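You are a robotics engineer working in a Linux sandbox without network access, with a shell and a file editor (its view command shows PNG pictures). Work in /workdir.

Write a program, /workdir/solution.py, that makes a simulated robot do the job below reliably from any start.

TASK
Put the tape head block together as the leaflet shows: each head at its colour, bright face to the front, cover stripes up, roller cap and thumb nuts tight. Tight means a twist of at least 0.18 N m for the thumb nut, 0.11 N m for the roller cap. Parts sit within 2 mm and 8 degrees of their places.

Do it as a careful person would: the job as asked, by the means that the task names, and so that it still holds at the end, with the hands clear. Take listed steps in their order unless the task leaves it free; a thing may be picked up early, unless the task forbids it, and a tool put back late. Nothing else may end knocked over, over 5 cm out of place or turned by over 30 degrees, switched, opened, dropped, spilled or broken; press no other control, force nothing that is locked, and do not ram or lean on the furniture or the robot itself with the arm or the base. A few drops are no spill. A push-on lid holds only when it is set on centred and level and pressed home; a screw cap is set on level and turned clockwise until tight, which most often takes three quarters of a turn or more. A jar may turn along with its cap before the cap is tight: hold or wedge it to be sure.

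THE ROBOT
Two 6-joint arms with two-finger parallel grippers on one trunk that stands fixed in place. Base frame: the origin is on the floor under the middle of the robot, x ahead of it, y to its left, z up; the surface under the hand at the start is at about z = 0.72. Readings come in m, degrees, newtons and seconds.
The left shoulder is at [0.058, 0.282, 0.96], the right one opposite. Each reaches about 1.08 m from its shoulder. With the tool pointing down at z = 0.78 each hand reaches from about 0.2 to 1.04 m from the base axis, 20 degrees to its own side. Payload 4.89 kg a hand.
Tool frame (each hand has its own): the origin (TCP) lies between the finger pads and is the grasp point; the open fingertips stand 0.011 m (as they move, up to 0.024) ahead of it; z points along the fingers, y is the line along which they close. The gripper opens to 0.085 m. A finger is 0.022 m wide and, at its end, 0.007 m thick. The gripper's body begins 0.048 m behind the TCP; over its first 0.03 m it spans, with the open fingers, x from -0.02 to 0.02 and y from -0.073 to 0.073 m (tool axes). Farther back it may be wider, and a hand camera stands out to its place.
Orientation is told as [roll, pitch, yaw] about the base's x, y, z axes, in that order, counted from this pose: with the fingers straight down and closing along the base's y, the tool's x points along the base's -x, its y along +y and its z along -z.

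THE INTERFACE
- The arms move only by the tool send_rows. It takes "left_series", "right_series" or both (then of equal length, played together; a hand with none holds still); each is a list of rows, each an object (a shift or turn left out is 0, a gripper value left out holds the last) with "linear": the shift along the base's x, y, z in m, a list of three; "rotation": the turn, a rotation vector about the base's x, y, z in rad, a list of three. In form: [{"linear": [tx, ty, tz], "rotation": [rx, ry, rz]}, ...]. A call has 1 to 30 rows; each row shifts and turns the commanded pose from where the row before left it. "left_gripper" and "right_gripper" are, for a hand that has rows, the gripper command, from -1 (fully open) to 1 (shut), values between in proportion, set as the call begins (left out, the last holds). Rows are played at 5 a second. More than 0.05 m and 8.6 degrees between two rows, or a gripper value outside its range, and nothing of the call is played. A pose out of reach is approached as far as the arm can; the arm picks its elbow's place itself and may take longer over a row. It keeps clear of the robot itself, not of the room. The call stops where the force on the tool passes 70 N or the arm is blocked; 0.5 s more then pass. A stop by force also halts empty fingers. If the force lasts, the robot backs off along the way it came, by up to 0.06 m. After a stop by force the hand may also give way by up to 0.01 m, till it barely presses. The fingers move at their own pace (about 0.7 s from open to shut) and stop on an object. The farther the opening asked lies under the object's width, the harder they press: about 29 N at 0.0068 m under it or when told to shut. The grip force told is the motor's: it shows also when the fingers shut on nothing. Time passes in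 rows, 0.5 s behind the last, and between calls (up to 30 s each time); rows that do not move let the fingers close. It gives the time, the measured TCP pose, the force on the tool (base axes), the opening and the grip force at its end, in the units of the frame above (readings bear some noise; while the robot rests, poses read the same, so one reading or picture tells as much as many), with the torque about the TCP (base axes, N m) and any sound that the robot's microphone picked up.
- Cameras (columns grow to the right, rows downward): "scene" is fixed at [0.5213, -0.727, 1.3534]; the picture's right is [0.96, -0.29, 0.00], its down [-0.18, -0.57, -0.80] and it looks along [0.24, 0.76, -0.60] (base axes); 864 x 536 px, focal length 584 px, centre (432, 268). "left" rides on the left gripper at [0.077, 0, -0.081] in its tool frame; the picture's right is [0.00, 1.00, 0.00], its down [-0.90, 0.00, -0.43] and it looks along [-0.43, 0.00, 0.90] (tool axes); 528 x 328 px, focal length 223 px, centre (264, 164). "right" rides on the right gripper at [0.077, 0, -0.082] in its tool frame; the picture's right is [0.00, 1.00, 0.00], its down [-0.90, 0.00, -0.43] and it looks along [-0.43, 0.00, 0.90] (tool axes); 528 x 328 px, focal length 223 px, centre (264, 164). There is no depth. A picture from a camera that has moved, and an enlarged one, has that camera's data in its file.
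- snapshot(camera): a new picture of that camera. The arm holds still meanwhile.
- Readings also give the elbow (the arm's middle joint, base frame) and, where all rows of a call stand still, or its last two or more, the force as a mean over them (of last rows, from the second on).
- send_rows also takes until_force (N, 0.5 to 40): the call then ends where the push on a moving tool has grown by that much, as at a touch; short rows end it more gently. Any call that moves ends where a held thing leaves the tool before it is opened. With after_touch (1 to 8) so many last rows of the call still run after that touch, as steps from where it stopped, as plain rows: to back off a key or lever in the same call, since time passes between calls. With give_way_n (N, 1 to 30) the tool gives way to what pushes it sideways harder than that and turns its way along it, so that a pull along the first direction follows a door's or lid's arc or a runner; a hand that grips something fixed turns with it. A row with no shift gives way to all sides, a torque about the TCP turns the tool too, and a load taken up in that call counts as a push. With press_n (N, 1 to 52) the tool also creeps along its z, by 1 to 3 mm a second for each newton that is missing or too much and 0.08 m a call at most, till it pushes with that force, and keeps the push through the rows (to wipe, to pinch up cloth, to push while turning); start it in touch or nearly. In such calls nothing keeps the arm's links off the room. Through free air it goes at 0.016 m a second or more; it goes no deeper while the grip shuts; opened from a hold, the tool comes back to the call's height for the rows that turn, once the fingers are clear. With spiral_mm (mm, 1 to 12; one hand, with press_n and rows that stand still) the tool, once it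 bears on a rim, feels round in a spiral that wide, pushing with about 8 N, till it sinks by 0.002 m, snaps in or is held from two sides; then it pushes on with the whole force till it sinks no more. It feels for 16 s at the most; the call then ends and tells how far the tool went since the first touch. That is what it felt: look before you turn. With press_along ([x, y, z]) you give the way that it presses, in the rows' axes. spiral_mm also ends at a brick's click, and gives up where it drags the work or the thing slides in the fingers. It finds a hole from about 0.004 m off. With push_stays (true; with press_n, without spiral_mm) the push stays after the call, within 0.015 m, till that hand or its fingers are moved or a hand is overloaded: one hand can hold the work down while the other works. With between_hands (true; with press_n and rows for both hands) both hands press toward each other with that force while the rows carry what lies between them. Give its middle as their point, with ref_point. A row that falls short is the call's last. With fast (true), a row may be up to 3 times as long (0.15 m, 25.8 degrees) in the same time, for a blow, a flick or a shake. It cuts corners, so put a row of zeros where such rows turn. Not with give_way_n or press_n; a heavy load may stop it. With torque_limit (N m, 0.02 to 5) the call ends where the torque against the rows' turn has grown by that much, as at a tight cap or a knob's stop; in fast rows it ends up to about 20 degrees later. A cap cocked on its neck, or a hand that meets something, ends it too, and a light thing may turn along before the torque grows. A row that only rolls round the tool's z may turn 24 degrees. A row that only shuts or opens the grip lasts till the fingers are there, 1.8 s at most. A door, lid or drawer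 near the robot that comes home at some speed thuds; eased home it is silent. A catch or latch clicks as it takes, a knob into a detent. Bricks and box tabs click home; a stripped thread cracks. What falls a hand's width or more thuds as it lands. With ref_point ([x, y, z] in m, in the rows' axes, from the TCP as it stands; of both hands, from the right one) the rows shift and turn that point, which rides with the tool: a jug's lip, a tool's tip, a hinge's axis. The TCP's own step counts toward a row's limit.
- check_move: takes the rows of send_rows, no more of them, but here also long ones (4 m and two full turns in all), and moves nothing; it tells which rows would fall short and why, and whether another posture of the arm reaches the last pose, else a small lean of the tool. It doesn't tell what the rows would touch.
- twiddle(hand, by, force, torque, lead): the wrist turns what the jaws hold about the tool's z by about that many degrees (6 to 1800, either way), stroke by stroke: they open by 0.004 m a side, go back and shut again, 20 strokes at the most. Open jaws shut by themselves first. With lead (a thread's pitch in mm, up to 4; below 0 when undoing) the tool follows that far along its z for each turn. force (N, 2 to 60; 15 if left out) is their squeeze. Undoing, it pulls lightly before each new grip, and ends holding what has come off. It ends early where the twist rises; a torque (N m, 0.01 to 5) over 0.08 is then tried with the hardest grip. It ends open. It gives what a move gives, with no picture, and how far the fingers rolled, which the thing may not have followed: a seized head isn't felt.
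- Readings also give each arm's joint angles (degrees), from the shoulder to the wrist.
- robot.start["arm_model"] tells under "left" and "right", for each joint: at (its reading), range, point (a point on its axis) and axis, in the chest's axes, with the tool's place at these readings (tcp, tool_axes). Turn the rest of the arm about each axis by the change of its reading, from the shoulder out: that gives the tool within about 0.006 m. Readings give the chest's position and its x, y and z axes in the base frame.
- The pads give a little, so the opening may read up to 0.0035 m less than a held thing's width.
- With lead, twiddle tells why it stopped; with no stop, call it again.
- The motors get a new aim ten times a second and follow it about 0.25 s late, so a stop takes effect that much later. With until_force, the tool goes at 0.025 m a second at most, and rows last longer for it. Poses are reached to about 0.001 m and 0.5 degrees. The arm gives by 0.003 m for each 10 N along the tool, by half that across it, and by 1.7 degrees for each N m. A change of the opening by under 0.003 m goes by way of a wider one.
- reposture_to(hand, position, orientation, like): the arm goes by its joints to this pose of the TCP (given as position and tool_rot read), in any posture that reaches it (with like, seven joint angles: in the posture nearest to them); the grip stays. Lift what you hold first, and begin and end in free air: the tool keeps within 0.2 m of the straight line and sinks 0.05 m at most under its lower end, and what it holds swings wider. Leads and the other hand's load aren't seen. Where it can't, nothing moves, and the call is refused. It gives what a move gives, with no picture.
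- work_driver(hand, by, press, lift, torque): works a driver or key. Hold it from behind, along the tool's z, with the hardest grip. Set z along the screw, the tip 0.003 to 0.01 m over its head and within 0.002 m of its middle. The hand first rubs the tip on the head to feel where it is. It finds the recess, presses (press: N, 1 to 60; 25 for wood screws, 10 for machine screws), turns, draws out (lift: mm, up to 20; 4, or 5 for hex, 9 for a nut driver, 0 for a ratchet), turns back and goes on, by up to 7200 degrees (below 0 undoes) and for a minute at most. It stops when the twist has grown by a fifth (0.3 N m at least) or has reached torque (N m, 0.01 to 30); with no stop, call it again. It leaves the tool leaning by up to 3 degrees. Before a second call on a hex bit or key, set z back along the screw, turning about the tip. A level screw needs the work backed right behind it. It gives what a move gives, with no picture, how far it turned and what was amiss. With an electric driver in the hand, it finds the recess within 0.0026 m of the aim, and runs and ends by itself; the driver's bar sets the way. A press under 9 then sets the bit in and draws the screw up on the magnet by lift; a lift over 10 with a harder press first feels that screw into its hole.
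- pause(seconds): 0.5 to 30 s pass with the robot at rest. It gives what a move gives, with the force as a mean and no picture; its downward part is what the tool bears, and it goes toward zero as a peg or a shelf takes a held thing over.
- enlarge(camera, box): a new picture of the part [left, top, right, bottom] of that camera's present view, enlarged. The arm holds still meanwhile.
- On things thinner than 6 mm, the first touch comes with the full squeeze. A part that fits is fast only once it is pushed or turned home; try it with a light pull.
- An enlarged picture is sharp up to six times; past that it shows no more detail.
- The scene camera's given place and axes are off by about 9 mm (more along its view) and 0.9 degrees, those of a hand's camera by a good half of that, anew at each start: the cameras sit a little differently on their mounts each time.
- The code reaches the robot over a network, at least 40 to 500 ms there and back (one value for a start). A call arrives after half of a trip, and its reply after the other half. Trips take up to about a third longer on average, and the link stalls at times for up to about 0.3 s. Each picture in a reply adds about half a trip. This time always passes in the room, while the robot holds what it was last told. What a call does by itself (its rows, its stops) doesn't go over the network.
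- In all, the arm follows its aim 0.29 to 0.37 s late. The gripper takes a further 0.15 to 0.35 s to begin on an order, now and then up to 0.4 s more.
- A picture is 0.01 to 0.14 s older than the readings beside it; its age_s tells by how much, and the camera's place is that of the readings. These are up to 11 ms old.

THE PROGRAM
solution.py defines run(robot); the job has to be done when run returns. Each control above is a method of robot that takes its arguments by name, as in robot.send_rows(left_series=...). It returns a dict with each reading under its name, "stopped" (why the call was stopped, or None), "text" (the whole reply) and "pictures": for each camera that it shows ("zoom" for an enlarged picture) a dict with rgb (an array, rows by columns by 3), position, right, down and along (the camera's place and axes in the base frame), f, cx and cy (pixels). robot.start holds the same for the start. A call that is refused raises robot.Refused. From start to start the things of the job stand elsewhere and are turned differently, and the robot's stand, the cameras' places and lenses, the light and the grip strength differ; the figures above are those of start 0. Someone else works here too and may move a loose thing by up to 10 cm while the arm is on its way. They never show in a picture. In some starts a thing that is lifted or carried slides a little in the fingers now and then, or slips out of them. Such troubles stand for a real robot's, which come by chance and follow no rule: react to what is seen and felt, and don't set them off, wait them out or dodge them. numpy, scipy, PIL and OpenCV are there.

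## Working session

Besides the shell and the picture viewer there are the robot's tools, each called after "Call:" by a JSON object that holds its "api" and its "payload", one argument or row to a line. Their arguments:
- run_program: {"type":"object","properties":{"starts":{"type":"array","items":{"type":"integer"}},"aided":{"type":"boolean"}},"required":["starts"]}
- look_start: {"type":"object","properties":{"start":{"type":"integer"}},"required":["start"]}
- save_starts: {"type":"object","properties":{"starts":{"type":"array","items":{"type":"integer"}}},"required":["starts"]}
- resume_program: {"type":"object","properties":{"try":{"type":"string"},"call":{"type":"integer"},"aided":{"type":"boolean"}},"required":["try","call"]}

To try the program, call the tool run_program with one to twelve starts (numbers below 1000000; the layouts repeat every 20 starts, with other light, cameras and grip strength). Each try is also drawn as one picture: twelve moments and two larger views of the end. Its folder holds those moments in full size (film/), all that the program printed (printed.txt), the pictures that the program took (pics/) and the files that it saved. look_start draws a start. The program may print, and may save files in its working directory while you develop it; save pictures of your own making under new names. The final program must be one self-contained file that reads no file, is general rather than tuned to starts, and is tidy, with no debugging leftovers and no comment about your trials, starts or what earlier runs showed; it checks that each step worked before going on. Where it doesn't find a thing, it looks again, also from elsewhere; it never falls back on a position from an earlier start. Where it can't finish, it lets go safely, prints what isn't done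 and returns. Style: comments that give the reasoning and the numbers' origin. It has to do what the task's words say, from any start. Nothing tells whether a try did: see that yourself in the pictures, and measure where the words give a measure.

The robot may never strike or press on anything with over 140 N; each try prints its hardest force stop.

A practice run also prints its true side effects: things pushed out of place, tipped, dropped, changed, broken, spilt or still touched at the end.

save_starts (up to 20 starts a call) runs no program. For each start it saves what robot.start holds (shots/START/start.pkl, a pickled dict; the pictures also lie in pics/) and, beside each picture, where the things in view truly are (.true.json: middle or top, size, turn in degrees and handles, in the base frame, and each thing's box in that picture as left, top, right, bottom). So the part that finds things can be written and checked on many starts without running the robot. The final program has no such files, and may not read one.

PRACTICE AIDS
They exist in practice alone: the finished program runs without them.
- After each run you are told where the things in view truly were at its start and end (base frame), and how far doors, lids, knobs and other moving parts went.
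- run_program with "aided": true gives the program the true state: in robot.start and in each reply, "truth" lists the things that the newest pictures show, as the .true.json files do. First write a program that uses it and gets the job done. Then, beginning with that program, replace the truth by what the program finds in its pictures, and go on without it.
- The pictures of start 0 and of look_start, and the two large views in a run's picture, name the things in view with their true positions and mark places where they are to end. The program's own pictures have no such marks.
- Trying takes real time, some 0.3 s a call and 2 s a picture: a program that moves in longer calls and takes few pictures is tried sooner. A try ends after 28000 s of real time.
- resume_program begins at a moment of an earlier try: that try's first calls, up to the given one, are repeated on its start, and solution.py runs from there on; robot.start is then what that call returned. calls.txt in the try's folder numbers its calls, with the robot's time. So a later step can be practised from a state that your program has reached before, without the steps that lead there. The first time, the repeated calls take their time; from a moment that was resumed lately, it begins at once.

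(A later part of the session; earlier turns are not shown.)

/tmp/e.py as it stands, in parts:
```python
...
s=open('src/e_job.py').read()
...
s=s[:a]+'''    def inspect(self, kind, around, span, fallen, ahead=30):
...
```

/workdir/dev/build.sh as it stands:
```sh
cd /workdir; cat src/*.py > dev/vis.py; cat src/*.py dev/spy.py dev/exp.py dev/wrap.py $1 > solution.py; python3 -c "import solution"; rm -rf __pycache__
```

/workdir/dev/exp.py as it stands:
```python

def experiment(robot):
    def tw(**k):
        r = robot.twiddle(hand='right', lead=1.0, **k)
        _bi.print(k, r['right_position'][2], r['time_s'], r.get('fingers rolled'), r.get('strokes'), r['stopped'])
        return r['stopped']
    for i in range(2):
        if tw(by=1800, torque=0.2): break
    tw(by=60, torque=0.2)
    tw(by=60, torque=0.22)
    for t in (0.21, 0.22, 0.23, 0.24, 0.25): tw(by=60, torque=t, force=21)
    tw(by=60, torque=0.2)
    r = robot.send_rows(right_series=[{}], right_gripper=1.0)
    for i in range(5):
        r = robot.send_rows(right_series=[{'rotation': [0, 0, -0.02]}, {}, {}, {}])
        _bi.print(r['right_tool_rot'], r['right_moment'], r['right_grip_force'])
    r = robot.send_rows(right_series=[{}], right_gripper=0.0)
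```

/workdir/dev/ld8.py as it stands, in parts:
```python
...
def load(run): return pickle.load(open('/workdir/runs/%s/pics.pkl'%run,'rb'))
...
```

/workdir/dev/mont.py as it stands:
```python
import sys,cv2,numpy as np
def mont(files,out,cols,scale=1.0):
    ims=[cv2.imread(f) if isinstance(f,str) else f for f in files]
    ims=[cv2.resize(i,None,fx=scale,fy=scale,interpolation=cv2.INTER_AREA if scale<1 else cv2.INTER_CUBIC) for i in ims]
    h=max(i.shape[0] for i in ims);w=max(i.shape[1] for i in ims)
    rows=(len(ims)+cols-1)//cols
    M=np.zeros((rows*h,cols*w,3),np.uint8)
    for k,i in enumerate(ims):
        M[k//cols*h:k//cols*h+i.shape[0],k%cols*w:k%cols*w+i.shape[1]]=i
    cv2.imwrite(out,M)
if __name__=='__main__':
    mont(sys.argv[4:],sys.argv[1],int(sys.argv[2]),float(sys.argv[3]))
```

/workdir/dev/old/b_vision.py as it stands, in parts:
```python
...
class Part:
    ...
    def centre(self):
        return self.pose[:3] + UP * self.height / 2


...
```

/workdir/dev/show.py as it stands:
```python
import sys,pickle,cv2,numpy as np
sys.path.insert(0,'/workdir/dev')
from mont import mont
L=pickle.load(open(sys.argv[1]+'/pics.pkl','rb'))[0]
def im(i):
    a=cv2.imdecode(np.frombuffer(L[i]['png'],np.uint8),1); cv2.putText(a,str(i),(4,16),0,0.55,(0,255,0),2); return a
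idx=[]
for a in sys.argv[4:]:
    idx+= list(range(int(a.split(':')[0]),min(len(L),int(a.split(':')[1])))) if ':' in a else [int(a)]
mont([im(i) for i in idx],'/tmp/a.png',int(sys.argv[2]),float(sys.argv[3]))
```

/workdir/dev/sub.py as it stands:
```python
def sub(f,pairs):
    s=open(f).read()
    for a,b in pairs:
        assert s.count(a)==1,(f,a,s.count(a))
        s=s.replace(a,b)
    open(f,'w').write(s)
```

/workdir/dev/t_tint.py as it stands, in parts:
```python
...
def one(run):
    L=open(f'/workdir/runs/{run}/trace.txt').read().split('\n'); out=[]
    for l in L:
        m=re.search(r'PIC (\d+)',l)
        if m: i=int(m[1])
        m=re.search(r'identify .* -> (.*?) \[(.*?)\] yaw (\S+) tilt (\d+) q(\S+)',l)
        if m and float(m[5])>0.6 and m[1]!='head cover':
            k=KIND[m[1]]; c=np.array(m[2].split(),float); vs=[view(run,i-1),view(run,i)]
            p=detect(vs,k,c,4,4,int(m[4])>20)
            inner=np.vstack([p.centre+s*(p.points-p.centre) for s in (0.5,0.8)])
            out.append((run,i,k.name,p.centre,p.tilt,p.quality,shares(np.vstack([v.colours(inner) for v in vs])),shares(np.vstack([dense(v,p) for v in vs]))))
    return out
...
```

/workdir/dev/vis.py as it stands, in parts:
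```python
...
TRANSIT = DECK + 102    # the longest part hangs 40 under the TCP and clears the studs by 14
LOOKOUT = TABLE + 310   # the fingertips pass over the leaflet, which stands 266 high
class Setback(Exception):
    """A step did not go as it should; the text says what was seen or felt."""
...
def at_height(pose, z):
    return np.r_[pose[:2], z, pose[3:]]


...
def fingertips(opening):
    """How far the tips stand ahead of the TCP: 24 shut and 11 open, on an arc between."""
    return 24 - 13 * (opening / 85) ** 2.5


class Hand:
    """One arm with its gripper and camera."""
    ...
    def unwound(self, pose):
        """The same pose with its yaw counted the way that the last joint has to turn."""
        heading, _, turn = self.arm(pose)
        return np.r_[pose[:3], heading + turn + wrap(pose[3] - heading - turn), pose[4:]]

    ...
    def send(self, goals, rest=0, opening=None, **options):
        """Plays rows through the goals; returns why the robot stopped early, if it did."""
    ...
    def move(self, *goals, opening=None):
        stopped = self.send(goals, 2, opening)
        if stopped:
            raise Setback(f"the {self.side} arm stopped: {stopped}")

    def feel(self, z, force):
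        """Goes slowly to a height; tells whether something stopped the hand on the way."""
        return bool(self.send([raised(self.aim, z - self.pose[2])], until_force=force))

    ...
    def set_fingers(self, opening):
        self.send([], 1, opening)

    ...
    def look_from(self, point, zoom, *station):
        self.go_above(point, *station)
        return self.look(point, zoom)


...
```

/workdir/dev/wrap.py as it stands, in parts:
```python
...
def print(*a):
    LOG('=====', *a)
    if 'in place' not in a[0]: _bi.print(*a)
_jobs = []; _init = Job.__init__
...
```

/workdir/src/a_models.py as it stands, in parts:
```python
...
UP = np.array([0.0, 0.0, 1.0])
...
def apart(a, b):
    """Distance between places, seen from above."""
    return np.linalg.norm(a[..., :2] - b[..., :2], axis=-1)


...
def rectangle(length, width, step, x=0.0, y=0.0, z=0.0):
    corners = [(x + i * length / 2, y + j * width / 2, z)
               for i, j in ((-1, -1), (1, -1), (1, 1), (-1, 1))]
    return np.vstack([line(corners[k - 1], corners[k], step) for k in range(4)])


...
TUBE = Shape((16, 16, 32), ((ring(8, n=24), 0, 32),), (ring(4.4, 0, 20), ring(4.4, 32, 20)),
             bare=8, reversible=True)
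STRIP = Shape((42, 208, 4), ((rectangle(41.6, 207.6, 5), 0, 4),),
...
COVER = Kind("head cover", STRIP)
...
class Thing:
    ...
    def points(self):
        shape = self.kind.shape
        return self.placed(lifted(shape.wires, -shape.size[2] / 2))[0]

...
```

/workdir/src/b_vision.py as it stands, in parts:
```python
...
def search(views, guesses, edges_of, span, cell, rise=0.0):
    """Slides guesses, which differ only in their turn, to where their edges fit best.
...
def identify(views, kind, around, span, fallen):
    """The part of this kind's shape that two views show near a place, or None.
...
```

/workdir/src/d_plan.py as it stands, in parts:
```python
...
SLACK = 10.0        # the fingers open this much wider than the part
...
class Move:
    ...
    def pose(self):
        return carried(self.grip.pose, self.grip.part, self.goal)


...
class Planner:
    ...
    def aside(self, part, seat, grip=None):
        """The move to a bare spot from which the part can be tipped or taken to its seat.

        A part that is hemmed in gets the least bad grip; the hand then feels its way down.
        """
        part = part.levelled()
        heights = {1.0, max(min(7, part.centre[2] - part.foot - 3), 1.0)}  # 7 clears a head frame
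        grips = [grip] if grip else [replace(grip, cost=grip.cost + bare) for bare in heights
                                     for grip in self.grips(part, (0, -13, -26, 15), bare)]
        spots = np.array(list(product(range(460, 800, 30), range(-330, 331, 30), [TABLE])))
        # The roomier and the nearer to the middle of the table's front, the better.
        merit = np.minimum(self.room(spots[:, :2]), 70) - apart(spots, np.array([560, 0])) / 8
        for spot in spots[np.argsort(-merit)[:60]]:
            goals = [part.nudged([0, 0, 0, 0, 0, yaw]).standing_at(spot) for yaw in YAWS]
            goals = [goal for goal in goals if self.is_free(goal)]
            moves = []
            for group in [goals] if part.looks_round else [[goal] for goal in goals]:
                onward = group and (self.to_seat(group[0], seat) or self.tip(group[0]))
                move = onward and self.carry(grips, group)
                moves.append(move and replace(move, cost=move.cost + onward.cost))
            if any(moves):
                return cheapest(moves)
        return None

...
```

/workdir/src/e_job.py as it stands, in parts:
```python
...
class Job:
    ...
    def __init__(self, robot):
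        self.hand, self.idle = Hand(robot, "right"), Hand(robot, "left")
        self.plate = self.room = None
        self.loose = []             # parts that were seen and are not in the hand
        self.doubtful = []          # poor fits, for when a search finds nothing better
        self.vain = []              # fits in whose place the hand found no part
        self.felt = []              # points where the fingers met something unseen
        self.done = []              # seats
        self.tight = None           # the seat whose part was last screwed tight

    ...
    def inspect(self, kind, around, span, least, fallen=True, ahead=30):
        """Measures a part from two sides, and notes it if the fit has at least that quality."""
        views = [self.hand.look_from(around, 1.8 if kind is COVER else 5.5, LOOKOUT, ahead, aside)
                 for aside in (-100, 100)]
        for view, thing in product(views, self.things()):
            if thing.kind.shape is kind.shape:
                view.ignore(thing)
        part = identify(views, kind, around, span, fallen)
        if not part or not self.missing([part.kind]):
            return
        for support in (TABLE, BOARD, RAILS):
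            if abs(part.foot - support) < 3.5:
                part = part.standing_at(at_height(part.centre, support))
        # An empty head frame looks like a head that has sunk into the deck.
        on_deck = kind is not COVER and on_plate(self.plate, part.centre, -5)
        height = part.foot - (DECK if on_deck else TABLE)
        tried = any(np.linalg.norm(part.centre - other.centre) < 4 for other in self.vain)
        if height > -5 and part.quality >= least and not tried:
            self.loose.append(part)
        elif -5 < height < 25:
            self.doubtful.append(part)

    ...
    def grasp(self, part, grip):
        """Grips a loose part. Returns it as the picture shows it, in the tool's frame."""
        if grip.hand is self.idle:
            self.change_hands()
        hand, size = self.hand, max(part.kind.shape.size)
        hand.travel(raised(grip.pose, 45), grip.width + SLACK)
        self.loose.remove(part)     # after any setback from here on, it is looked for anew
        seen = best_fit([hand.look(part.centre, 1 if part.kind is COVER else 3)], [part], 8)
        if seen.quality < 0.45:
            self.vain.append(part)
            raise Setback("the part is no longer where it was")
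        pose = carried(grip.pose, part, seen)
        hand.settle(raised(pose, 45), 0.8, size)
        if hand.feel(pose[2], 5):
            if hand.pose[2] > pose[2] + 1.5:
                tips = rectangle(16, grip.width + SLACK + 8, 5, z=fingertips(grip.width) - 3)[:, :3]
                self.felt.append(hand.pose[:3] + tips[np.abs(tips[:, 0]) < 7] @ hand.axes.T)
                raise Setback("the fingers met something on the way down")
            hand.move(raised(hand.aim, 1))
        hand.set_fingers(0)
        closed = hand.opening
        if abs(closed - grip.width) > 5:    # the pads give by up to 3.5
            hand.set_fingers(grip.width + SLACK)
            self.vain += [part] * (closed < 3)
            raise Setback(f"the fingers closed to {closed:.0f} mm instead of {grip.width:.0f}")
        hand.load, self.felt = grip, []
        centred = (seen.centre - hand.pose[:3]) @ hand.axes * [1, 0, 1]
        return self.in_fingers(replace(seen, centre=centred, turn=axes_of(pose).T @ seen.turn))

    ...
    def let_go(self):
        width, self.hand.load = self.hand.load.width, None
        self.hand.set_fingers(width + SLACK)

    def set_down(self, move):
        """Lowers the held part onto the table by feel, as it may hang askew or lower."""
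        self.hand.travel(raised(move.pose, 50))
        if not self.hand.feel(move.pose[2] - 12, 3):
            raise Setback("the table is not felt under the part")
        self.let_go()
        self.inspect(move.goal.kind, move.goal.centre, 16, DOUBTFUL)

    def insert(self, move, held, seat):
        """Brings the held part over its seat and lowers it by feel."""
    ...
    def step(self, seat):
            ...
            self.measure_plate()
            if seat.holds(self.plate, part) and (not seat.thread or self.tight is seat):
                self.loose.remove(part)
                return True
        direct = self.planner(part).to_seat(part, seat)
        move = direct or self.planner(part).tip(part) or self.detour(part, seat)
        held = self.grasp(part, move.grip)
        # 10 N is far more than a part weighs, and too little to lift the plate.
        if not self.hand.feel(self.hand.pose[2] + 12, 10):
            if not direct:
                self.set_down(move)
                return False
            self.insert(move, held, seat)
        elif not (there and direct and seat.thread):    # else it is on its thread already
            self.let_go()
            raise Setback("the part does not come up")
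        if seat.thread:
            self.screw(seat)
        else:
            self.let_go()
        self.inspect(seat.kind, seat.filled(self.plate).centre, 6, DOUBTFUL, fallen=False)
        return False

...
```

View /tmp/a.png

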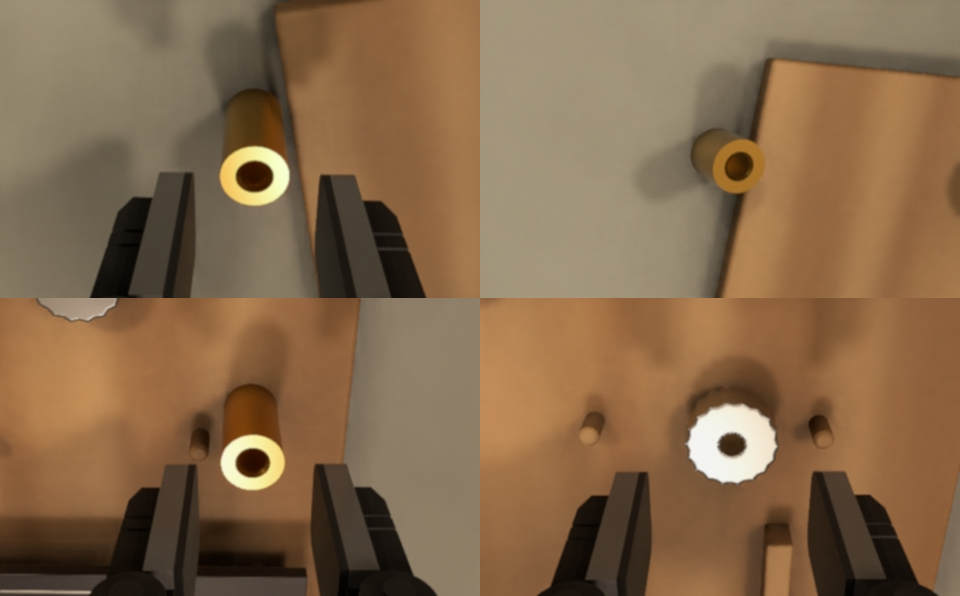

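```bash
cd /workdir && cat > /tmp/p.py <<'E'
import sys; sys.path.insert(0,'dev')
from sub import sub
sub('src/a_models.py',[
('''             bare=8, reversible=True)''','''             bare=12, reversible=True)      # the fingertips stay above a board or its pegs'''),
])
sub('src/d_plan.py',[
('''        heights = {1.0, max(min(7, part.centre[2] - part.foot - 3), 1.0)}  # 7 clears a head frame
''','''        # Fingertips that stay 7 high clear a head frame, and at 12 a board or its pegs.
        heights = {max(min(bare, part.centre[2] - part.foot - 3), 1) for bare in (1, 7, 12)}
'''),
])
sub('src/e_job.py',[
('''        self.felt = []              # points where the fingers met something unseen
''','''        self.felt = []              # where the fingertips were in grips that came to nothing
'''),
('''        views = [self.hand.look_from(around, 1.8 if kind is COVER else 5.5, LOOKOUT, ahead, aside)
                 for aside in (-100, 100)]
''','''        # Edges that run from one station to the other tell no height; the cover has few others.
        stations = [(ahead, -100), (ahead, 100)] + [(ahead - 150, 0)] * (kind is COVER)
        views = [self.hand.look_from(around, 1.8 if kind is COVER else 5.5, LOOKOUT, *station)
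                 for station in stations]
'''),
('''        if hand.feel(pose[2], 5):
            if hand.pose[2] > pose[2] + 1.5:
                tips = rectangle(16, grip.width + SLACK + 8, 5, z=fingertips(grip.width) - 3)[:, :3]
                self.felt.append(hand.pose[:3] + tips[np.abs(tips[:, 0]) < 7] @ hand.axes.T)
                raise Setback("the fingers met something on the way down")
''','''        touched = hand.feel(pose[2], 5)
        tips = list(product((-5, 0, 5), np.array([-1, 1]) * (grip.width + SLACK + 8) / 2,
                            [fingertips(grip.width)]))
        tips = hand.pose[:3] + np.array(tips) @ hand.axes.T
        self.felt.append(tips + 3 * UP)     # should this grip fail, the next will be another
        if touched:
            # The tips should be under the part's middle; from the third grip on, 4 mm will do.
            enough = max(seen.centre[2] - 1, (seen.points[:, 2].max() - 4) * (len(self.felt) > 2))
            if hand.pose[2] > pose[2] + 1.5 and tips[:, 2].min() > enough:
                raise Setback("the fingers met something on the way down")
'''),
('''        if abs(closed - grip.width) > 5:    # the pads give by up to 3.5''','''        if not -5 < closed - grip.width < 3:    # the pads give by up to 3.5'''),
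('''        hand.load, self.felt = grip, []
''','''        hand.load = grip
'''),
('''        if not self.hand.feel(self.hand.pose[2] + 12, 10):
            if not direct:
                self.set_down(move)
                return False
            self.insert(move, held, seat)
        elif not (there and direct and seat.thread):    # else it is on its thread already
            self.let_go()
            raise Setback("the part does not come up")
''','''        fast = self.hand.feel(self.hand.pose[2] + 12, 10)
        if fast and not (there and direct and seat.thread):     # else it is on its thread already
            self.let_go()
            raise Setback("the part does not come up")
        self.felt = []
        if not direct:
            self.set_down(move)
            return False
        if not fast:
            self.insert(move, held, seat)
'''),
])
E
python3 /tmp/p.py && sh dev/build.sh && export OMP_NUM_THREADS=1 OPENBLAS_NUM_THREADS=1 && python3 dev/t_plan.py "range(20)" | sed -E 's/ (he|ro|ca|co|nu|pi):[LR]( |$)/ /g; s/ (he|ro|ca|co|nu|pi):[LR]( |$)/ /g' | cut -c1-260; grep -h "_gripper': 1.0}" runs/01[123]*/trace.txt | sed -E 's/.* w ([0-9]+)\..*/\1/' | sort -n | uniq -c | tr '\n' ';'
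```

```text
0 ro:L pi:R pi:R(15,30,l-13,w16,c11) nu:ASIDER(0,15,l0,w26,c7)@550,-120L 1s
1 ro:L pi:R nu:R 1s
2 he:L(-260,-90,l0,w22,c25) ro:L pi:R(15,30,l-13,w16,c14) nu:R 1s
3 ro:L ca:ASIDER(0,30,l0,w26,c6)@550,-30L pi:R(0,30,l-13,w16,c12) nu:ASIDER(0,30,l0,w26,c6)@550,-30L 2s
4 ro:L(15,-15,l-13,w21,c13) pi:R(0,15,l-13,w16,c10) nu:R 1s
5 he:L(-6,101,l0,w24,c13) ro:L(0,-30,l-26,w21,c25) ro:L(-15,-60,l-13,w32,c19) pi:ASIDER(-93,12,l0,w16,c41)@580,0TIPR(12,12,l-35,w16,c38)R pi:R(-15,15,l-13,w16,c9) 1s
6 ro:L pi:R nu:R 1s
7 ro:L pi:R nu:R 1s
8 ro:L pi:R(15,15,l-26,w16,c18) nu:R 1s
9 ro:L pi:L nu:R 1s
10 ro:L pi:R(15,30,l-13,w16,c11) nu:ASIDER(0,30,l0,w26,c5)@550,0L 1s
11 he:L(-2,-88,l-13,w24,c21) he:L(-40,92,l0,w24,c14) ro:R(45,15,l-26,w21,c24) pi:R nu:R 1s
12 ro:L pi:R nu:R 1s
13 ro:L pi:R nu:R 1s
14 ro:L pi:R(15,30,l-26,w16,c21) nu:ASIDER(15,30,l0,w26,c6)@550,-30L 1s
15 ro:L pi:L nu:ASIDER(0,15,l0,w26,c7)@550,-90L 2s
16 ro:L pi:R pi:ASIDER(-3,27,l0,w16,c32)@550,0TIPR(27,27,l55,w16,c31)R 2s
17 he:L(85,-104,l0,w22,c25) he:L(-185,-14,l0,w24,c15) he:L(85,-104,l0,w22,c25) ca:ASIDER(0,30,l0,w26,c5)@580,0L pi:ASIDER(-87,18,l0,w16,c38)@580,0TIPR(18,18,l55,w16,c35)R 2s
18 ro:L pi:R(15,15,l-26,w16,c18) pi:R(15,15,l-26,w16,c20) 1s
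19 ro:L pi:R(15,30,l-13,w16,c11) nu:ASIDER(15,30,l0,w26,c6)@550,-60L 1s
      3 0;      2 14;     58 15;     24 16;     73 20;     21 21;     43 23;    103 24;     90 25;      2 26;      6 30;     13 31;     17 32;     15 41;     20 42;
```

```bash
cd /workdir && cat > dev/fault.py <<'E'


# ---- development only: lets go of some parts in mid-carry --------------------------------
_plan = {}
_travel = Hand.travel
def _t(s, goal, opening=None):
    job = _jobs[-1]; n = len(job.done)
    if s.load and n in _plan and apart(goal, s.pose) > 100:
        f = _plan.pop(n)
        start, end = (at_height(p, max(p[2], TRANSIT)) for p in (s.aim, s.unwound(goal)))
        s.move(start, start + f * (end - start))
        w, s.load = s.load.width, None
        s.send([start + min(f + 0.3, 1.1) * (end - start)], 0, w + 4)
        s.set_fingers(0)
        raise Setback("INJECTED drop")
    _travel(s, goal, opening)
Hand.travel = _t
_run2 = run
def run(robot):
    rng = np.random.default_rng(int(np.asarray(robot.start['pictures']['left']['rgb']).sum()))
    p = np.ones(12); p[9] = 2.5
    _plan.update({int(i): rng.uniform(0.05, 1) for i in rng.choice(12, 3, False, p / p.sum())})
    _run2(robot)
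E
sh dev/build.sh dev/fault.py
```

```text
(no output)
```

Call:
{"api": "run_program", "payload": {
  "starts": [408,404,407,413,400,401,402,405,409,412],
  "aided": true
}}

```text
start 408: the program ran to its end; ended at 2172 s after 1144 calls; force stops 0; side effects: hb nut1 on the floor; picture: runs/014_start408/film.png
truly, at the start (base frame, m): head plate middle [0.758, -0.04, 0.758], turned -139.0 degrees; erase head middle [0.926, 0.172, 0.743], turned -163.0 degrees; record head middle [0.897, 0.324, 0.743], turned -136.0 degrees; playback head middle [0.92, 0.258, 0.743], turned -85.0 degrees; guide roller middle [0.84, 0.322, 0.741], turned -85.0 degrees; spacer pillar middle [0.99, -0.038, 0.736], turned -143.0 degrees; guide roller middle [0.845, 0.257, 0.741], turned -85.0 degrees; spacer pillar middle [0.81, -0.473, 0.736], turned -60.0 degrees; pinch roller middle [0.851, 0.185, 0.739], turned -85.0 degrees; head cover middle [0.929, -0.357, 0.744], turned -94.0 degrees; thumb nut middle [0.819, -0.308, 0.737], turned -94.0 degrees; thumb nut middle [0.813, -0.378, 0.737], turned -94.0 degrees; roller cap middle [0.861, -0.412, 0.737], turned -99.0 degrees; head parts board middle [0.873, -0.353, 0.731], turned -94.0 degrees
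truly, at the end (base frame, m): head plate middle [0.758, -0.04, 0.758], turned -139.0 degrees; erase head middle [0.805, -0.024, 0.761], turned -140.0 degrees; record head middle [0.769, -0.054, 0.761], turned -140.0 degrees; playback head middle [0.734, -0.083, 0.761], turned -140.0 degrees; guide roller middle [0.646, -0.107, 0.762], turned -100.0 degrees; spacer pillar middle [0.836, 0.004, 0.764], turned -145.0 degrees; guide roller middle [0.84, 0.06, 0.762], turned -130.0 degrees; spacer pillar middle [0.703, -0.111, 0.764], turned -15.0 degrees; pinch roller middle [0.686, -0.046, 0.76], turned -116.0 degrees; head cover middle [0.769, -0.054, 0.782], turned 40.0 degrees; thumb nut middle [0.836, 0.003, 0.792], turned -117.0 degrees; roller cap middle [0.686, -0.045, 0.777], turned -63.0 degrees
spacer pillar: INJECTED drop
head cover: INJECTED drop
head cover: the part has shifted in the fingers
thumb nut: INJECTED drop
thumb nut: the part has shifted in the fingers
thumb nut: the part has shifted in the fingers
thumb nut: the part has slipped out of the fingers
thumb nut: the part is no longer where it was
Stopped: no way was found to bring the thumb nut to its seat.
Not done: thumb nut

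start 404: the program ran to its end; ended at 3514 s after 1255 calls; force stops 0; side effects: none; picture: runs/014_start404/film.png
truly, at the start (base frame, m): head plate middle [0.769, 0.084, 0.758], turned 140.0 degrees; erase head middle [0.866, 0.339, 0.743], turned -89.0 degrees; record head middle [0.864, 0.479, 0.743], turned -89.0 degrees; playback head middle [0.865, 0.409, 0.743], turned -89.0 degrees; guide roller middle [0.799, 0.465, 0.741], turned -123.0 degrees; spacer pillar middle [0.945, -0.196, 0.736], turned -133.0 degrees; guide roller middle [0.79, 0.413, 0.741], turned -89.0 degrees; spacer pillar middle [0.724, -0.316, 0.736], turned 65.0 degrees; pinch roller middle [0.791, 0.34, 0.739], turned -89.0 degrees; head cover middle [0.894, -0.21, 0.744], turned -90.0 degrees; thumb nut middle [0.786, -0.184, 0.737], turned -47.0 degrees; thumb nut middle [0.78, -0.24, 0.737], turned -90.0 degrees; roller cap middle [0.833, -0.28, 0.737], turned -90.0 degrees; head parts board middle [0.838, -0.21, 0.731], turned -90.0 degrees
truly, at the end (base frame, m): head plate middle [0.78, 0.092, 0.758], turned 146.0 degrees; erase head middle [0.808, 0.051, 0.761], turned 145.0 degrees; record head middle [0.769, 0.076, 0.761], turned 146.0 degrees; playback head middle [0.732, 0.103, 0.761], turned 146.0 degrees; guide roller middle [0.687, 0.182, 0.762], turned -161.0 degrees; spacer pillar middle [0.843, 0.027, 0.764], turned -111.0 degrees; guide roller middle [0.898, 0.038, 0.762], turned -105.0 degrees; spacer pillar middle [0.697, 0.126, 0.764], turned 106.0 degrees; pinch roller middle [0.756, 0.16, 0.76], turned -54.0 degrees; head cover middle [0.799, -0.038, 0.722], turned 165.0 degrees; thumb nut middle [0.783, -0.17, 0.737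], turned -49.0 degrees; thumb nut middle [0.774, -0.226, 0.737], turned -93.0 degrees; roller cap middle [0.756, 0.16, 0.777], turned -42.0 degrees
record head: INJECTED drop
guide roller: the part has slipped out of the fingers
head cover: INJECTED drop
head cover: the fingers closed to 14 mm instead of 42
head cover: the fingers closed to 0 mm instead of 42
head cover: the fingers closed to 0 mm instead of 42
head cover: the fingers closed to 0 mm instead of 42
head cover: the fingers met something on the way down
head cover: the fingers met something on the way down
head cover: the fingers met something on the way down
head cover: the fingers met something on the way down
head cover: the fingers met something on the way down
head cover: the fingers met something on the way down
head cover: the fingers met something on the way down
head cover: the fingers met something on the way down
head cover: the fingers met something on the way down
Stopped: the head cover does not go into its seat.
Not done: head cover, thumb nut, thumb nut

start 407: the program ran to its end; ended at 1574 s after 811 calls; force stops 0; side effects: none; picture: runs/014_start407/film.png
truly, at the start (base frame, m): head plate middle [0.721, 0.076, 0.758], turned -177.0 degrees; erase head middle [0.785, 0.235, 0.743], turned -86.0 degrees; record head middle [0.775, 0.374, 0.743], turned -86.0 degrees; playback head middle [0.768, 0.306, 0.743], turned 142.0 degrees; guide roller middle [0.7, 0.369, 0.741], turned -86.0 degrees; spacer pillar middle [0.602, -0.063, 0.736], turned 60.0 degrees; guide roller middle [0.705, 0.304, 0.741], turned -86.0 degrees; spacer pillar middle [0.702, -0.24, 0.746], turned -99.0 degrees; pinch roller middle [0.71, 0.231, 0.739], turned -86.0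 degrees; head cover middle [0.771, -0.326, 0.744], turned -91.0 degrees; thumb nut middle [0.658, -0.284, 0.737], turned -91.0 degrees; thumb nut middle [0.656, -0.354, 0.737], turned -91.0 degrees; roller cap middle [0.693, -0.393, 0.737], turned -94.0 degrees; head parts board middle [0.715, -0.325, 0.731], turned -91.0 degrees; head parts board middle [0.74, 0.302, 0.725], turned -86.0 degrees; yellow jack plug middle [0.858, 0.339, 0.727], turned 180.0 degrees
truly, at the end (base frame, m): head plate middle [0.721, 0.076, 0.758], turned -177.0 degrees; erase head middle [0.767, 0.061, 0.761], turned -177.0 degrees; record head middle [0.722, 0.059, 0.761], turned -177.0 degrees; playback head middle [0.676, 0.055, 0.761], turned -177.0 degrees; guide roller middle [0.592, 0.09, 0.762], turned -87.0 degrees; spacer pillar middle [0.565, 0.001, 0.728], turned -97.0 degrees; guide roller middle [0.847, 0.105, 0.762], turned -85.0 degrees; spacer pillar middle [0.702, -0.24, 0.746], turned -99.0 degrees; pinch roller middle [0.66, 0.116, 0.76], turned -145.0 degrees; head cover middle [0.771, -0.326, 0.744], turned -91.0 degrees; thumb nut middle [0.658, -0.284, 0.737], turned -91.0 degrees; thumb nut middle [0.656, -0.354, 0.737], turned -91.0 degrees; roller cap middle [0.66, 0.116, 0.777], turned -48.0 degrees; head parts board middle [0.715, -0.325, 0.731], turned -91.0 degrees; head parts board middle [0.74, 0.302, 0.725], turned -86.0 degrees
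record head: the part has shifted in the fingers
record head: the part stays 6 mm above its seat
guide roller: INJECTED drop
spacer pillar: INJECTED drop
spacer pillar: the part is no longer where it was
spacer pillar: the fingers met something on the way down
spacer pillar: the fingers met something on the way down
spacer pillar: the fingers met something on the way down
spacer pillar: the fingers met something on the way down
spacer pillar: the fingers met something on the way down
spacer pillar: the fingers met something on the way down
spacer pillar: the fingers met something on the way down
spacer pillar: the fingers met something on the way down
spacer pillar: the fingers met something on the way down
spacer pillar: the fingers met something on the way down
spacer pillar: the fingers met something on the way down
spacer pillar: the fingers met something on the way down
Stopped: the spacer pillar does not go into its seat.
Not done: spacer pillar, spacer pillar, head cover, thumb nut, thumb nut

start 413: the program ran to its end; ended at 1307 s after 497 calls; force stops 0; side effects: none; picture: runs/014_start413/film.png
truly, at the start (base frame, m): head plate middle [0.723, 0.048, 0.758], turned -63.0 degrees; erase head middle [0.814, 0.289, 0.743], turned -133.0 degrees; record head middle [0.832, 0.416, 0.743], turned -90.0 degrees; playback head middle [0.83, 0.359, 0.743], turned 83.0 degrees; guide roller middle [0.757, 0.416, 0.741], turned -90.0 degrees; spacer pillar middle [0.682, -0.164, 0.736], turned 42.0 degrees; guide roller middle [0.757, 0.351, 0.741], turned -90.0 degrees; spacer pillar middle [0.786, -0.396, 0.736], turned -144.0 degrees; pinch roller middle [0.756, 0.278, 0.739], turned -90.0 degrees; head cover middle [0.844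, -0.26, 0.744], turned -90.0 degrees; thumb nut middle [0.73, -0.22, 0.737], turned -90.0 degrees; thumb nut middle [0.73, -0.276, 0.737], turned 99.0 degrees; roller cap middle [0.783, -0.33, 0.737], turned -90.0 degrees; head parts board middle [0.792, 0.346, 0.725], turned -90.0 degrees; head parts board middle [0.788, -0.26, 0.731], turned -90.0 degrees; yellow jack plug middle [0.908, 0.389, 0.727], turned 180.0 degrees
truly, at the end (base frame, m): head plate middle [0.723, 0.048, 0.758], turned -63.0 degrees; erase head middle [0.718, 0.097, 0.761], turned -63.0 degrees; record head middle [0.739, 0.055, 0.761], turned -63.0 degrees; playback head middle [0.76, 0.014, 0.761], turned -63.0 degrees; guide roller middle [0.762, -0.077, 0.762], turned -165.0 degrees; guide roller middle [0.646, 0.152, 0.762], turned -149.0 degrees; spacer pillar middle [0.779, -0.023, 0.764], turned -117.0 degrees; pinch roller middle [0.711, -0.023, 0.76], turned -96.0 degrees; head cover middle [0.74, 0.057, 0.782], turned 117.0 degrees; thumb nut middle [0.699, 0.134, 0.792], turned -77.0 degrees; thumb nut middle [0.779, -0.023, 0.792], turned 90.0 degrees; roller cap middle [0.711, -0.023, 0.777], turned -72.0 degrees; head parts board middle [0.792, 0.346, 0.725], turned -90.0 degrees
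erase head: INJECTED drop
playback head: the part has shifted in the fingers
guide roller: INJECTED drop
roller cap: INJECTED drop
The tape head block is complete.

start 400: the program ran to its end; ended at 1368 s after 571 calls; force stops 0; side effects: none; picture: runs/014_start400/film.png
truly, at the start (base frame, m): head plate middle [0.742, 0.045, 0.758], turned 13.0 degrees; erase head middle [0.802, 0.275, 0.743], turned -93.0 degrees; record head middle [0.81, 0.415, 0.743], turned -93.0 degrees; playback head middle [0.806, 0.345, 0.743], turned -93.0 degrees; guide roller middle [0.735, 0.419, 0.741], turned -93.0 degrees; spacer pillar middle [0.765, -0.118, 0.736], turned 37.0 degrees; guide roller middle [0.731, 0.354, 0.741], turned -93.0 degrees; spacer pillar middle [0.933, -0.148, 0.736], turned -91.0 degrees; pinch roller middle [0.727, 0.281, 0.739], turned -93.0 degrees; head cover middle [0.833, -0.296, 0.744], turned -105.0 degrees; thumb nut middle [0.721, -0.206, 0.737], turned 135.0 degrees; thumb nut middle [0.716, -0.296, 0.737], turned -105.0 degrees; roller cap middle [0.756, -0.348, 0.737], turned -105.0 degrees; head parts board middle [0.766, 0.347, 0.725], turned -93.0 degrees; head parts board middle [0.779, -0.282, 0.731], turned -105.0 degrees; yellow jack plug middle [0.908, 0.389, 0.727], turned 180.0 degrees
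truly, at the end (base frame, m): head plate middle [0.742, 0.045, 0.758], turned 13.0 degrees; erase head middle [0.693, 0.052, 0.761], turned 13.0 degrees; record head middle [0.738, 0.063, 0.761], turned 13.0 degrees; playback head middle [0.783, 0.072, 0.761], turned 13.0 degrees; guide roller middle [0.872, 0.052, 0.762], turned -132.0 degrees; spacer pillar middle [0.652, 0.043, 0.764], turned 57.0 degrees; guide roller middle [0.622, -0.005, 0.762], turned -94.0 degrees; spacer pillar middle [0.823, 0.082, 0.764], turned -72.0 degrees; pinch roller middle [0.808, 0.016, 0.76], turned -158.0 degrees; head cover middle [0.738, 0.063, 0.782], turned -167.0 degrees; thumb nut middle [0.652, 0.043, 0.792], turned 142.0 degrees; thumb nut middle [0.824, 0.082, 0.792], turned -83.0 degrees; roller cap middle [0.808, 0.016, 0.777], turned 133.0 degrees; head parts board middle [0.766, 0.347, 0.725], turned -93.0 degrees
erase head: the part is no longer where it was
erase head: INJECTED drop
guide roller: INJECTED drop
roller cap: INJECTED drop
The tape head block is complete.

start 401: the program ran to its end; ended at 1423 s after 608 calls; force stops 0; side effects: none; picture: runs/014_start401/film.png
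truly, at the start (base frame, m): head plate middle [0.715, 0.004, 0.758], turned -92.0 degrees; erase head middle [0.714, 0.21, 0.743], turned -4.0 degrees; record head middle [0.716, 0.349, 0.743], turned -64.0 degrees; playback head middle [0.722, 0.298, 0.743], turned -95.0 degrees; guide roller middle [0.653, 0.374, 0.741], turned -95.0 degrees; spacer pillar middle [0.58, -0.119, 0.736], turned -72.0 degrees; guide roller middle [0.648, 0.309, 0.741], turned -95.0 degrees; spacer pillar middle [0.79, -0.301, 0.736], turned 140.0 degrees; pinch roller middle [0.639, 0.223, 0.739], turned 31.0 degrees; head cover middle [0.723, -0.333, 0.744], turned -90.0 degrees; thumb nut middle [0.593, -0.309, 0.737], turned -26.0 degrees; thumb nut middle [0.609, -0.363, 0.737], turned -90.0 degrees; roller cap middle [0.662, -0.383, 0.737], turned 28.0 degrees; head parts board middle [0.682, 0.301, 0.725], turned -95.0 degrees; head parts board middle [0.667, -0.333, 0.731], turned -90.0 degrees; yellow jack plug middle [0.808, 0.339, 0.727], turned 180.0 degrees
truly, at the end (base frame, m): head plate middle [0.715, 0.004, 0.758], turned -92.0 degrees; erase head middle [0.734, 0.05, 0.761], turned -92.0 degrees; record head middle [0.733, 0.003, 0.761], turned -92.0 degrees; playback head middle [0.732, -0.043, 0.761], turned -91.0 degrees; guide roller middle [0.689, -0.124, 0.762], turned -122.0 degrees; spacer pillar middle [0.735, 0.091, 0.764], turned -56.0 degrees; guide roller middle [0.696, 0.132, 0.762], turned -110.0 degrees; spacer pillar middle [0.731, -0.085, 0.764], turned 154.0 degrees; pinch roller middle [0.67, -0.053, 0.76], turned 1.0 degrees; head cover middle [0.732, 0.003, 0.782], turned 88.0 degrees; thumb nut middle [0.735, 0.091, 0.792], turned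 -143.0 degrees; thumb nut middle [0.73, -0.085, 0.792], turned -102.0 degrees; roller cap middle [0.67, -0.053, 0.777], turned 66.0 degrees; head parts board middle [0.667, -0.333, 0.731], turned -90.0 degrees; head parts board middle [0.682, 0.301, 0.725], turned -95.0 degrees; yellow session lead middle [0.825, 0.475, 0.723]
erase head: INJECTED drop
playback head: the part has slipped out of the fingers
thumb nut: INJECTED drop
thumb nut: the part has slipped out of the fingers
thumb nut: INJECTED drop
The tape head block is complete.

start 402: the program ran to its end; ended at 1226 s after 470 calls; force stops 0; side effects: none; picture: runs/014_start402/film.png
truly, at the start (base frame, m): head plate middle [0.689, 0.131, 0.758], turned -90.0 degrees; erase head middle [0.804, 0.395, 0.743], turned 100.0 degrees; record head middle [0.821, 0.523, 0.743], turned -91.0 degrees; playback head middle [0.82, 0.453, 0.743], turned -91.0 degrees; guide roller middle [0.745, 0.524, 0.741], turned -91.0 degrees; spacer pillar middle [0.78, -0.313, 0.736], turned -116.0 degrees; guide roller middle [0.745, 0.459, 0.741], turned -91.0 degrees; spacer pillar middle [0.916, -0.056, 0.736], turned -55.0 degrees; pinch roller middle [0.744, 0.386, 0.739], turned -91.0 degrees; head cover middle [0.827, -0.166, 0.744], turned -92.0 degrees; thumb nut middle [0.696, -0.128, 0.737], turned -128.0 degrees; thumb nut middle [0.697, -0.208, 0.737], turned 74.0 degrees; roller cap middle [0.764, -0.233, 0.737], turned -92.0 degrees; head parts board middle [0.78, 0.453, 0.725], turned -91.0 degrees; head parts board middle [0.771, -0.164, 0.731], turned -92.0 degrees; yellow jack plug middle [0.908, 0.489, 0.727], turned 180.0 degrees
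truly, at the end (base frame, m): head plate middle [0.689, 0.131, 0.758], turned -90.0 degrees; erase head middle [0.707, 0.177, 0.761], turned -90.0 degrees; record head middle [0.707, 0.131, 0.761], turned -90.0 degrees; playback head middle [0.707, 0.085, 0.761], turned -89.0 degrees; guide roller middle [0.668, 0.003, 0.762], turned -121.0 degrees; spacer pillar middle [0.708, 0.044, 0.764], turned -81.0 degrees; guide roller middle [0.667, 0.259, 0.762], turned -105.0 degrees; spacer pillar middle [0.707, 0.219, 0.764], turned -42.0 degrees; pinch roller middle [0.647, 0.073, 0.76], turned -115.0 degrees; head cover middle [0.8, -0.012, 0.74], turned -156.0 degrees; thumb nut middle [0.696, -0.128, 0.737], turned -128.0 degrees; thumb nut middle [0.697, -0.208, 0.737], turned 74.0 degrees; roller cap middle [0.647, 0.073, 0.777], turned -51.0 degrees; head parts board middle [0.78, 0.453, 0.725], turned -91.0 degrees
playback head: INJECTED drop
pinch roller: INJECTED drop
head cover: INJECTED drop
Stopped: a head cover is nowhere to be seen.
Not done: head cover, thumb nut, thumb nut

start 405: the program ran to its end; ended at 2606 s after 897 calls; force stops 0; side effects: none; picture: runs/014_start405/film.png
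truly, at the start (base frame, m): head plate middle [0.766, -0.113, 0.758], turned 11.0 degrees; erase head middle [0.91, 0.163, 0.743], turned -96.0 degrees; record head middle [0.91, 0.306, 0.743], turned 85.0 degrees; playback head middle [0.909, 0.246, 0.743], turned 176.0 degrees; guide roller middle [0.864, 0.323, 0.741], turned -161.0 degrees; spacer pillar middle [1.008, -0.413, 0.736], turned -147.0 degrees; guide roller middle [0.843, 0.246, 0.741], turned -96.0 degrees; spacer pillar middle [0.841, -0.504, 0.728], turned -3.0 degrees; pinch roller middle [0.836, 0.173, 0.739], turned -96.0 degrees; head cover middle [0.924, -0.363, 0.744], turned -90.0 degrees; thumb nut middle [0.811, -0.303, 0.737], turned 150.0 degrees; thumb nut middle [0.814, -0.409, 0.737], turned -94.0 degrees; roller cap middle [0.863, -0.433, 0.737], turned -90.0 degrees; head parts board middle [0.868, -0.363, 0.731], turned -90.0 degrees
truly, at the end (base frame, m): head plate middle [0.766, -0.113, 0.758], turned 11.0 degrees; erase head middle [0.718, -0.103, 0.761], turned 11.0 degrees; record head middle [0.764, -0.095, 0.761], turned 11.0 degrees; playback head middle [0.809, -0.087, 0.761], turned 11.0 degrees; guide roller middle [0.896, -0.111, 0.762], turned 169.0 degrees; spacer pillar middle [0.849, -0.079, 0.764], turned -127.0 degrees; guide roller middle [0.645, -0.158, 0.762], turned -96.0 degrees; spacer pillar middle [0.676, -0.111, 0.764], turned 145.0 degrees; pinch roller middle [0.831, -0.144, 0.76], turned 153.0 degrees; head cover middle [0.855, -0.327, 0.741], turned -89.0 degrees; thumb nut middle [0.766, -0.311, 0.737], turned 154.0 degrees; thumb nut middle [0.779, -0.416, 0.737], turned -90.0 degrees; roller cap middle [0.831, -0.144, 0.777], turned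 -61.0 degrees
erase head: INJECTED drop
erase head: the part has slipped out of the fingers
erase head: the part has slipped out of the fingers
record head: the part has slipped out of the fingers
record head: the part has shifted in the fingers
record head: the part has shifted in the fingers
pinch roller: INJECTED drop
head cover: INJECTED drop
head cover: the fingers closed to 0 mm instead of 42
head cover: the fingers closed to 20 mm instead of 42
head cover: the fingers closed to 20 mm instead of 42
head cover: the fingers closed to 18 mm instead of 42
head cover: the fingers closed to 18 mm instead of 42
head cover: the fingers closed to 21 mm instead of 42
head cover: the fingers closed to 18 mm instead of 42
head cover: the fingers closed to 19 mm instead of 42
head cover: the fingers closed to 19 mm instead of 42
head cover: the fingers closed to 19 mm instead of 42
head cover: the fingers closed to 19 mm instead of 42
head cover: the fingers closed to 18 mm instead of 42
head cover: the fingers closed to 19 mm instead of 42
Stopped: the head cover does not go into its seat.
Not done: head cover, thumb nut, thumb nut

start 409: the program ran to its end; ended at 2083 s after 727 calls; force stops 0; side effects: none; picture: runs/014_start409/film.png
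truly, at the start (base frame, m): head plate middle [0.777, 0.087, 0.758], turned -156.0 degrees; erase head middle [0.798, 0.312, 0.743], turned -103.0 degrees; record head middle [0.83, 0.449, 0.743], turned -103.0 degrees; playback head middle [0.814, 0.381, 0.743], turned -103.0 degrees; guide roller middle [0.757, 0.466, 0.741], turned -103.0 degrees; spacer pillar middle [0.671, -0.111, 0.736], turned 32.0 degrees; guide roller middle [0.746, 0.417, 0.741], turned 65.0 degrees; spacer pillar middle [0.803, -0.378, 0.736], turned 95.0 degrees; pinch roller middle [0.712, 0.351, 0.739], turned 134.0 degrees; head cover middle [0.844, -0.21, 0.744], turned -90.0 degrees; thumb nut middle [0.73, -0.17, 0.737], turned -90.0 degrees; thumb nut middle [0.73, -0.24, 0.737], turned -90.0 degrees; roller cap middle [0.775, -0.279, 0.737], turned 77.0 degrees; head parts board middle [0.788, -0.21, 0.731], turned -90.0 degrees; head parts board middle [0.775, 0.39, 0.725], turned -103.0 degrees
truly, at the end (base frame, m): head plate middle [0.777, 0.087, 0.758], turned -156.0 degrees; erase head middle [0.826, 0.09, 0.761], turned -156.0 degrees; record head middle [0.784, 0.07, 0.761], turned -156.0 degrees; playback head middle [0.742, 0.051, 0.761], turned -156.0 degrees; guide roller middle [0.651, 0.055, 0.762], turned -133.0 degrees; spacer pillar middle [0.865, 0.106, 0.764], turned 47.0 degrees; guide roller middle [0.884, 0.16, 0.762], turned 64.0 degrees; pinch roller middle [0.706, 0.102, 0.76], turned -103.0 degrees; head cover middle [0.785, 0.071, 0.782], turned -156.0 degrees; thumb nut middle [0.864, 0.107, 0.792], turned -103.0 degrees; thumb nut middle [0.704, 0.034, 0.792], turned -78.0 degrees; roller cap middle [0.706, 0.102, 0.777], turned 92.0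 degrees; head parts board middle [0.775, 0.39, 0.725], turned -103.0 degrees
erase head: INJECTED drop
erase head: the fingers closed to 26 mm instead of 22
erase head: the fingers closed to 27 mm instead of 22
erase head: the fingers closed to 26 mm instead of 22
erase head: the fingers closed to 26 mm instead of 22
pinch roller: INJECTED drop
head cover: INJECTED drop
head cover: the fingers met something on the way down
head cover: the fingers met something on the way down
head cover: the fingers closed to 0 mm instead of 42
The tape head block is complete.

start 412: the program ran to its end; ended at 1566 s after 559 calls; force stops 0; side effects: none; picture: runs/014_start412/film.png
truly, at the start (base frame, m): head plate middle [0.732, 0.067, 0.758], turned -166.0 degrees; erase head middle [0.834, 0.262, 0.743], turned -88.0 degrees; record head middle [0.83, 0.402, 0.743], turned -88.0 degrees; playback head middle [0.832, 0.332, 0.743], turned -88.0 degrees; guide roller middle [0.755, 0.4, 0.741], turned -88.0 degrees; spacer pillar middle [0.933, -0.255, 0.736], turned 111.0 degrees; guide roller middle [0.756, 0.335, 0.741], turned -88.0 degrees; spacer pillar middle [0.652, -0.34, 0.736], turned 171.0 degrees; pinch roller middle [0.758, 0.262, 0.739], turned -88.0 degrees; head cover middle [0.827, -0.266, 0.744], turned -90.0 degrees; thumb nut middle [0.713, -0.226, 0.737], turned -90.0 degrees; thumb nut middle [0.713, -0.296, 0.737], turned -90.0 degrees; roller cap middle [0.767, -0.336, 0.737], turned -90.0 degrees; head parts board middle [0.792, 0.331, 0.725], turned -88.0 degrees; head parts board middle [0.771, -0.266, 0.731], turned -90.0 degrees; yellow jack plug middle [0.908, 0.389, 0.727], turned 180.0 degrees
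truly, at the end (base frame, m): head plate middle [0.732, 0.067, 0.758], turned -167.0 degrees; erase head middle [0.781, 0.06, 0.761], turned -167.0 degrees; record head middle [0.736, 0.05, 0.761], turned -166.0 degrees; playback head middle [0.692, 0.039, 0.761], turned -167.0 degrees; guide roller middle [0.603, 0.058, 0.762], turned -119.0 degrees; spacer pillar middle [0.822, 0.069, 0.764], turned 62.0 degrees; guide roller middle [0.851, 0.118, 0.762], turned -89.0 degrees; spacer pillar middle [0.651, 0.028, 0.764], turned 169.0 degrees; pinch roller middle [0.666, 0.095, 0.76], turned -89.0 degrees; head cover middle [0.737, 0.05, 0.782], turned -167.0 degrees; thumb nut middle [0.822, 0.07, 0.792], turned -77.0 degrees; thumb nut middle [0.651, 0.029, 0.792], turned -76.0 degrees; roller cap middle [0.666, 0.095, 0.777], turned -73.0 degrees
pinch roller: INJECTED drop
pinch roller: the fingers met something on the way down
pinch roller: the fingers met something on the way down
spacer pillar: INJECTED drop
spacer pillar: INJECTED drop
The tape head block is complete.
```

```bash
cd /workdir; cat > dev/brief.sh <<'E'
#!/bin/bash
# brief.sh RUN pattern lines [nth]: key events from the nth match on
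python3 - "$@" <<'P'
import sys,re
run,pat,n=sys.argv[1:4]; nth=int(sys.argv[4]) if len(sys.argv)>4 else 1; n=int(n); pic=0; last=''
for l in open(f'/workdir/runs/{run}/trace.txt'):
    m=re.search(r'PIC (\d+)',l)
    if m: pic=m[1]
    m=re.match(r'(#\d+) +(\w) .*?-> (\[.*?\] \[.*?\]).* (w \S+)',l)
    if m: last=re.sub(' +',' ',' '.join(m.groups()))
    if re.search(pat,l): nth-=1
    if nth<=0 and n>0 and re.search(r'=====|> near|> in_fingers|> feel [345]|identify.*-> [a-z]',l):
        l=re.sub(r'identify .* -> ','id ',re.sub(' +',' ',l.strip())); n-=1
        print(l,last if 'feel' in l else '' if '====' in l else 'p%s'%pic)
P
E
bash dev/brief.sh 014_start407 "pillar: INJ" 26;  bash dev/brief.sh 014_start407 "record head: the part has shif" 14
```

```text
===== spacer pillar: INJECTED drop 
> id spacer pillar [642. -67.3 728.4] yaw 166.3 tilt 90 q0.71 p157
> near [-6.02 12.89 0. ] yaw 1.4 q0.12 p158
===== spacer pillar: the part is no longer where it was 
> id spacer pillar [565.2 1.2 728.4] yaw 82.7 tilt 90 q0.73 p171
> near [0.7 0.31 0. ] yaw 0.2 q0.86 p172
> feel 5 True 23.0 #406 R [565.1 0.2 771.7] [-7.3, 0.1, 0.3] w 26.1/0
===== spacer pillar: the fingers met something on the way down 
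> id spacer pillar [565.9 -1. 719.5] yaw 82.4 tilt 90 q0.62 p185
> id spacer pillar [896.6 349.3 729.6] yaw -0.0 tilt 90 q0.60 p260
> id spacer pillar [861.9 348.9 729.2] yaw 0.2 tilt 90 q0.63 p262
> id spacer pillar [896.7 348.6 728.3] yaw -31.8 tilt 81 q0.62 p264
> id spacer pillar [568.8 1.7 728.9] yaw 83.0 tilt 90 q0.85 p275
> near [0.53 0.01 0. ] yaw -0.2 q0.91 p276
> feel 5 True 23.2 #576 L [569.8 1.1 771.9] [-7.1, -0.2, 0.2] w 26.6/0
===== spacer pillar: the fingers met something on the way down 
> id spacer pillar [568.7 1.7 728.4] yaw 83.0 tilt 90 q0.91 p289
> near [0.32 0.15 0. ] yaw -0.2 q0.93 p290
> feel 5 True 23.1 #599 L [568.3 1.7 771.8] [-7.4, 0.0, 0.2] w 25.7/0
===== spacer pillar: the fingers met something on the way down 
> id spacer pillar [568.9 1.4 728.4] yaw 83.1 tilt 90 q0.89 p303
> near [0.36 0.22 0. ] yaw -0.3 q0.89 p304
> feel 5 True 20.2 #622 L [564. 2.8 770.8] [-7.3, -13.2, 0.0] w 25.9/0
===== spacer pillar: the fingers met something on the way down 
> id spacer pillar [568.7 1.6 728.8] yaw 82.9 tilt 90 q0.89 p317
> near [ 0.55 -0.03 0. ] yaw -0.1 q0.88 p318
===== record head: the part has shifted in the fingers 
> feel 3 True 14.6 #146 L [490.6 -29.4 757. ] [-40.5, 0.1, 0.3] w 23.8/24
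> id record head [491.3 -27. 734.4] yaw -130.3 tilt 0 q0.91 p77
> near [ 0.94 -0.36 0. ] yaw -0.3 q0.97 p78
> feel 5 False -0.5 #156 L [491.3 -27.8 753.9] [-40.5, 0.1, -0.2] w 34.0/0
> in_fingers [-1.12 0.28 20.79] q0.86 p79
> in_fingers [-1.15 -0.25 20.8 ] q0.80 p81
> feel 4 True 8.9 #168 L [725.9 59.5 787.8] [-86.4, 0.0, 0.4] w 24.0/24
===== record head: the part stays 6 mm above its seat 
> feel 3 True 11.4 #171 L [489.6 -28.8 753.8] [-39.8, 0.0, 0.0] w 24.0/23
> id record head [490.6 -26.7 734.2] yaw -129.8 tilt 0 q0.94 p83
> near [ 0.75 -0.41 0. ] yaw 0.2 q0.92 p84
> feel 5 False 0.5 #181 L [491.3 -28.2 754.9] [-39.9, 0.0, -0.2] w 34.0/0
> in_fingers [-0.51 0.29 21.9 ] q0.88 p85
```

```bash
cd /workdir && grep "calibrate" runs/014_start407/trace.txt; python3 dev/show.py runs/014_start407 3 0.8 170 171 172 275 276 304
```

```text
  > calibrate plate [724.3  76.1 748. ] yaw -176.8  q0.98 [ 0.94 10.76  8.19  0.24  0.14 -0.32 -0.39]
  > calibrate plate [721.1  76.1 748. ] yaw -176.8  q1.00 [ 3.83  0.53  1.17  0.09  0.14 -0.24 -0.21]
```

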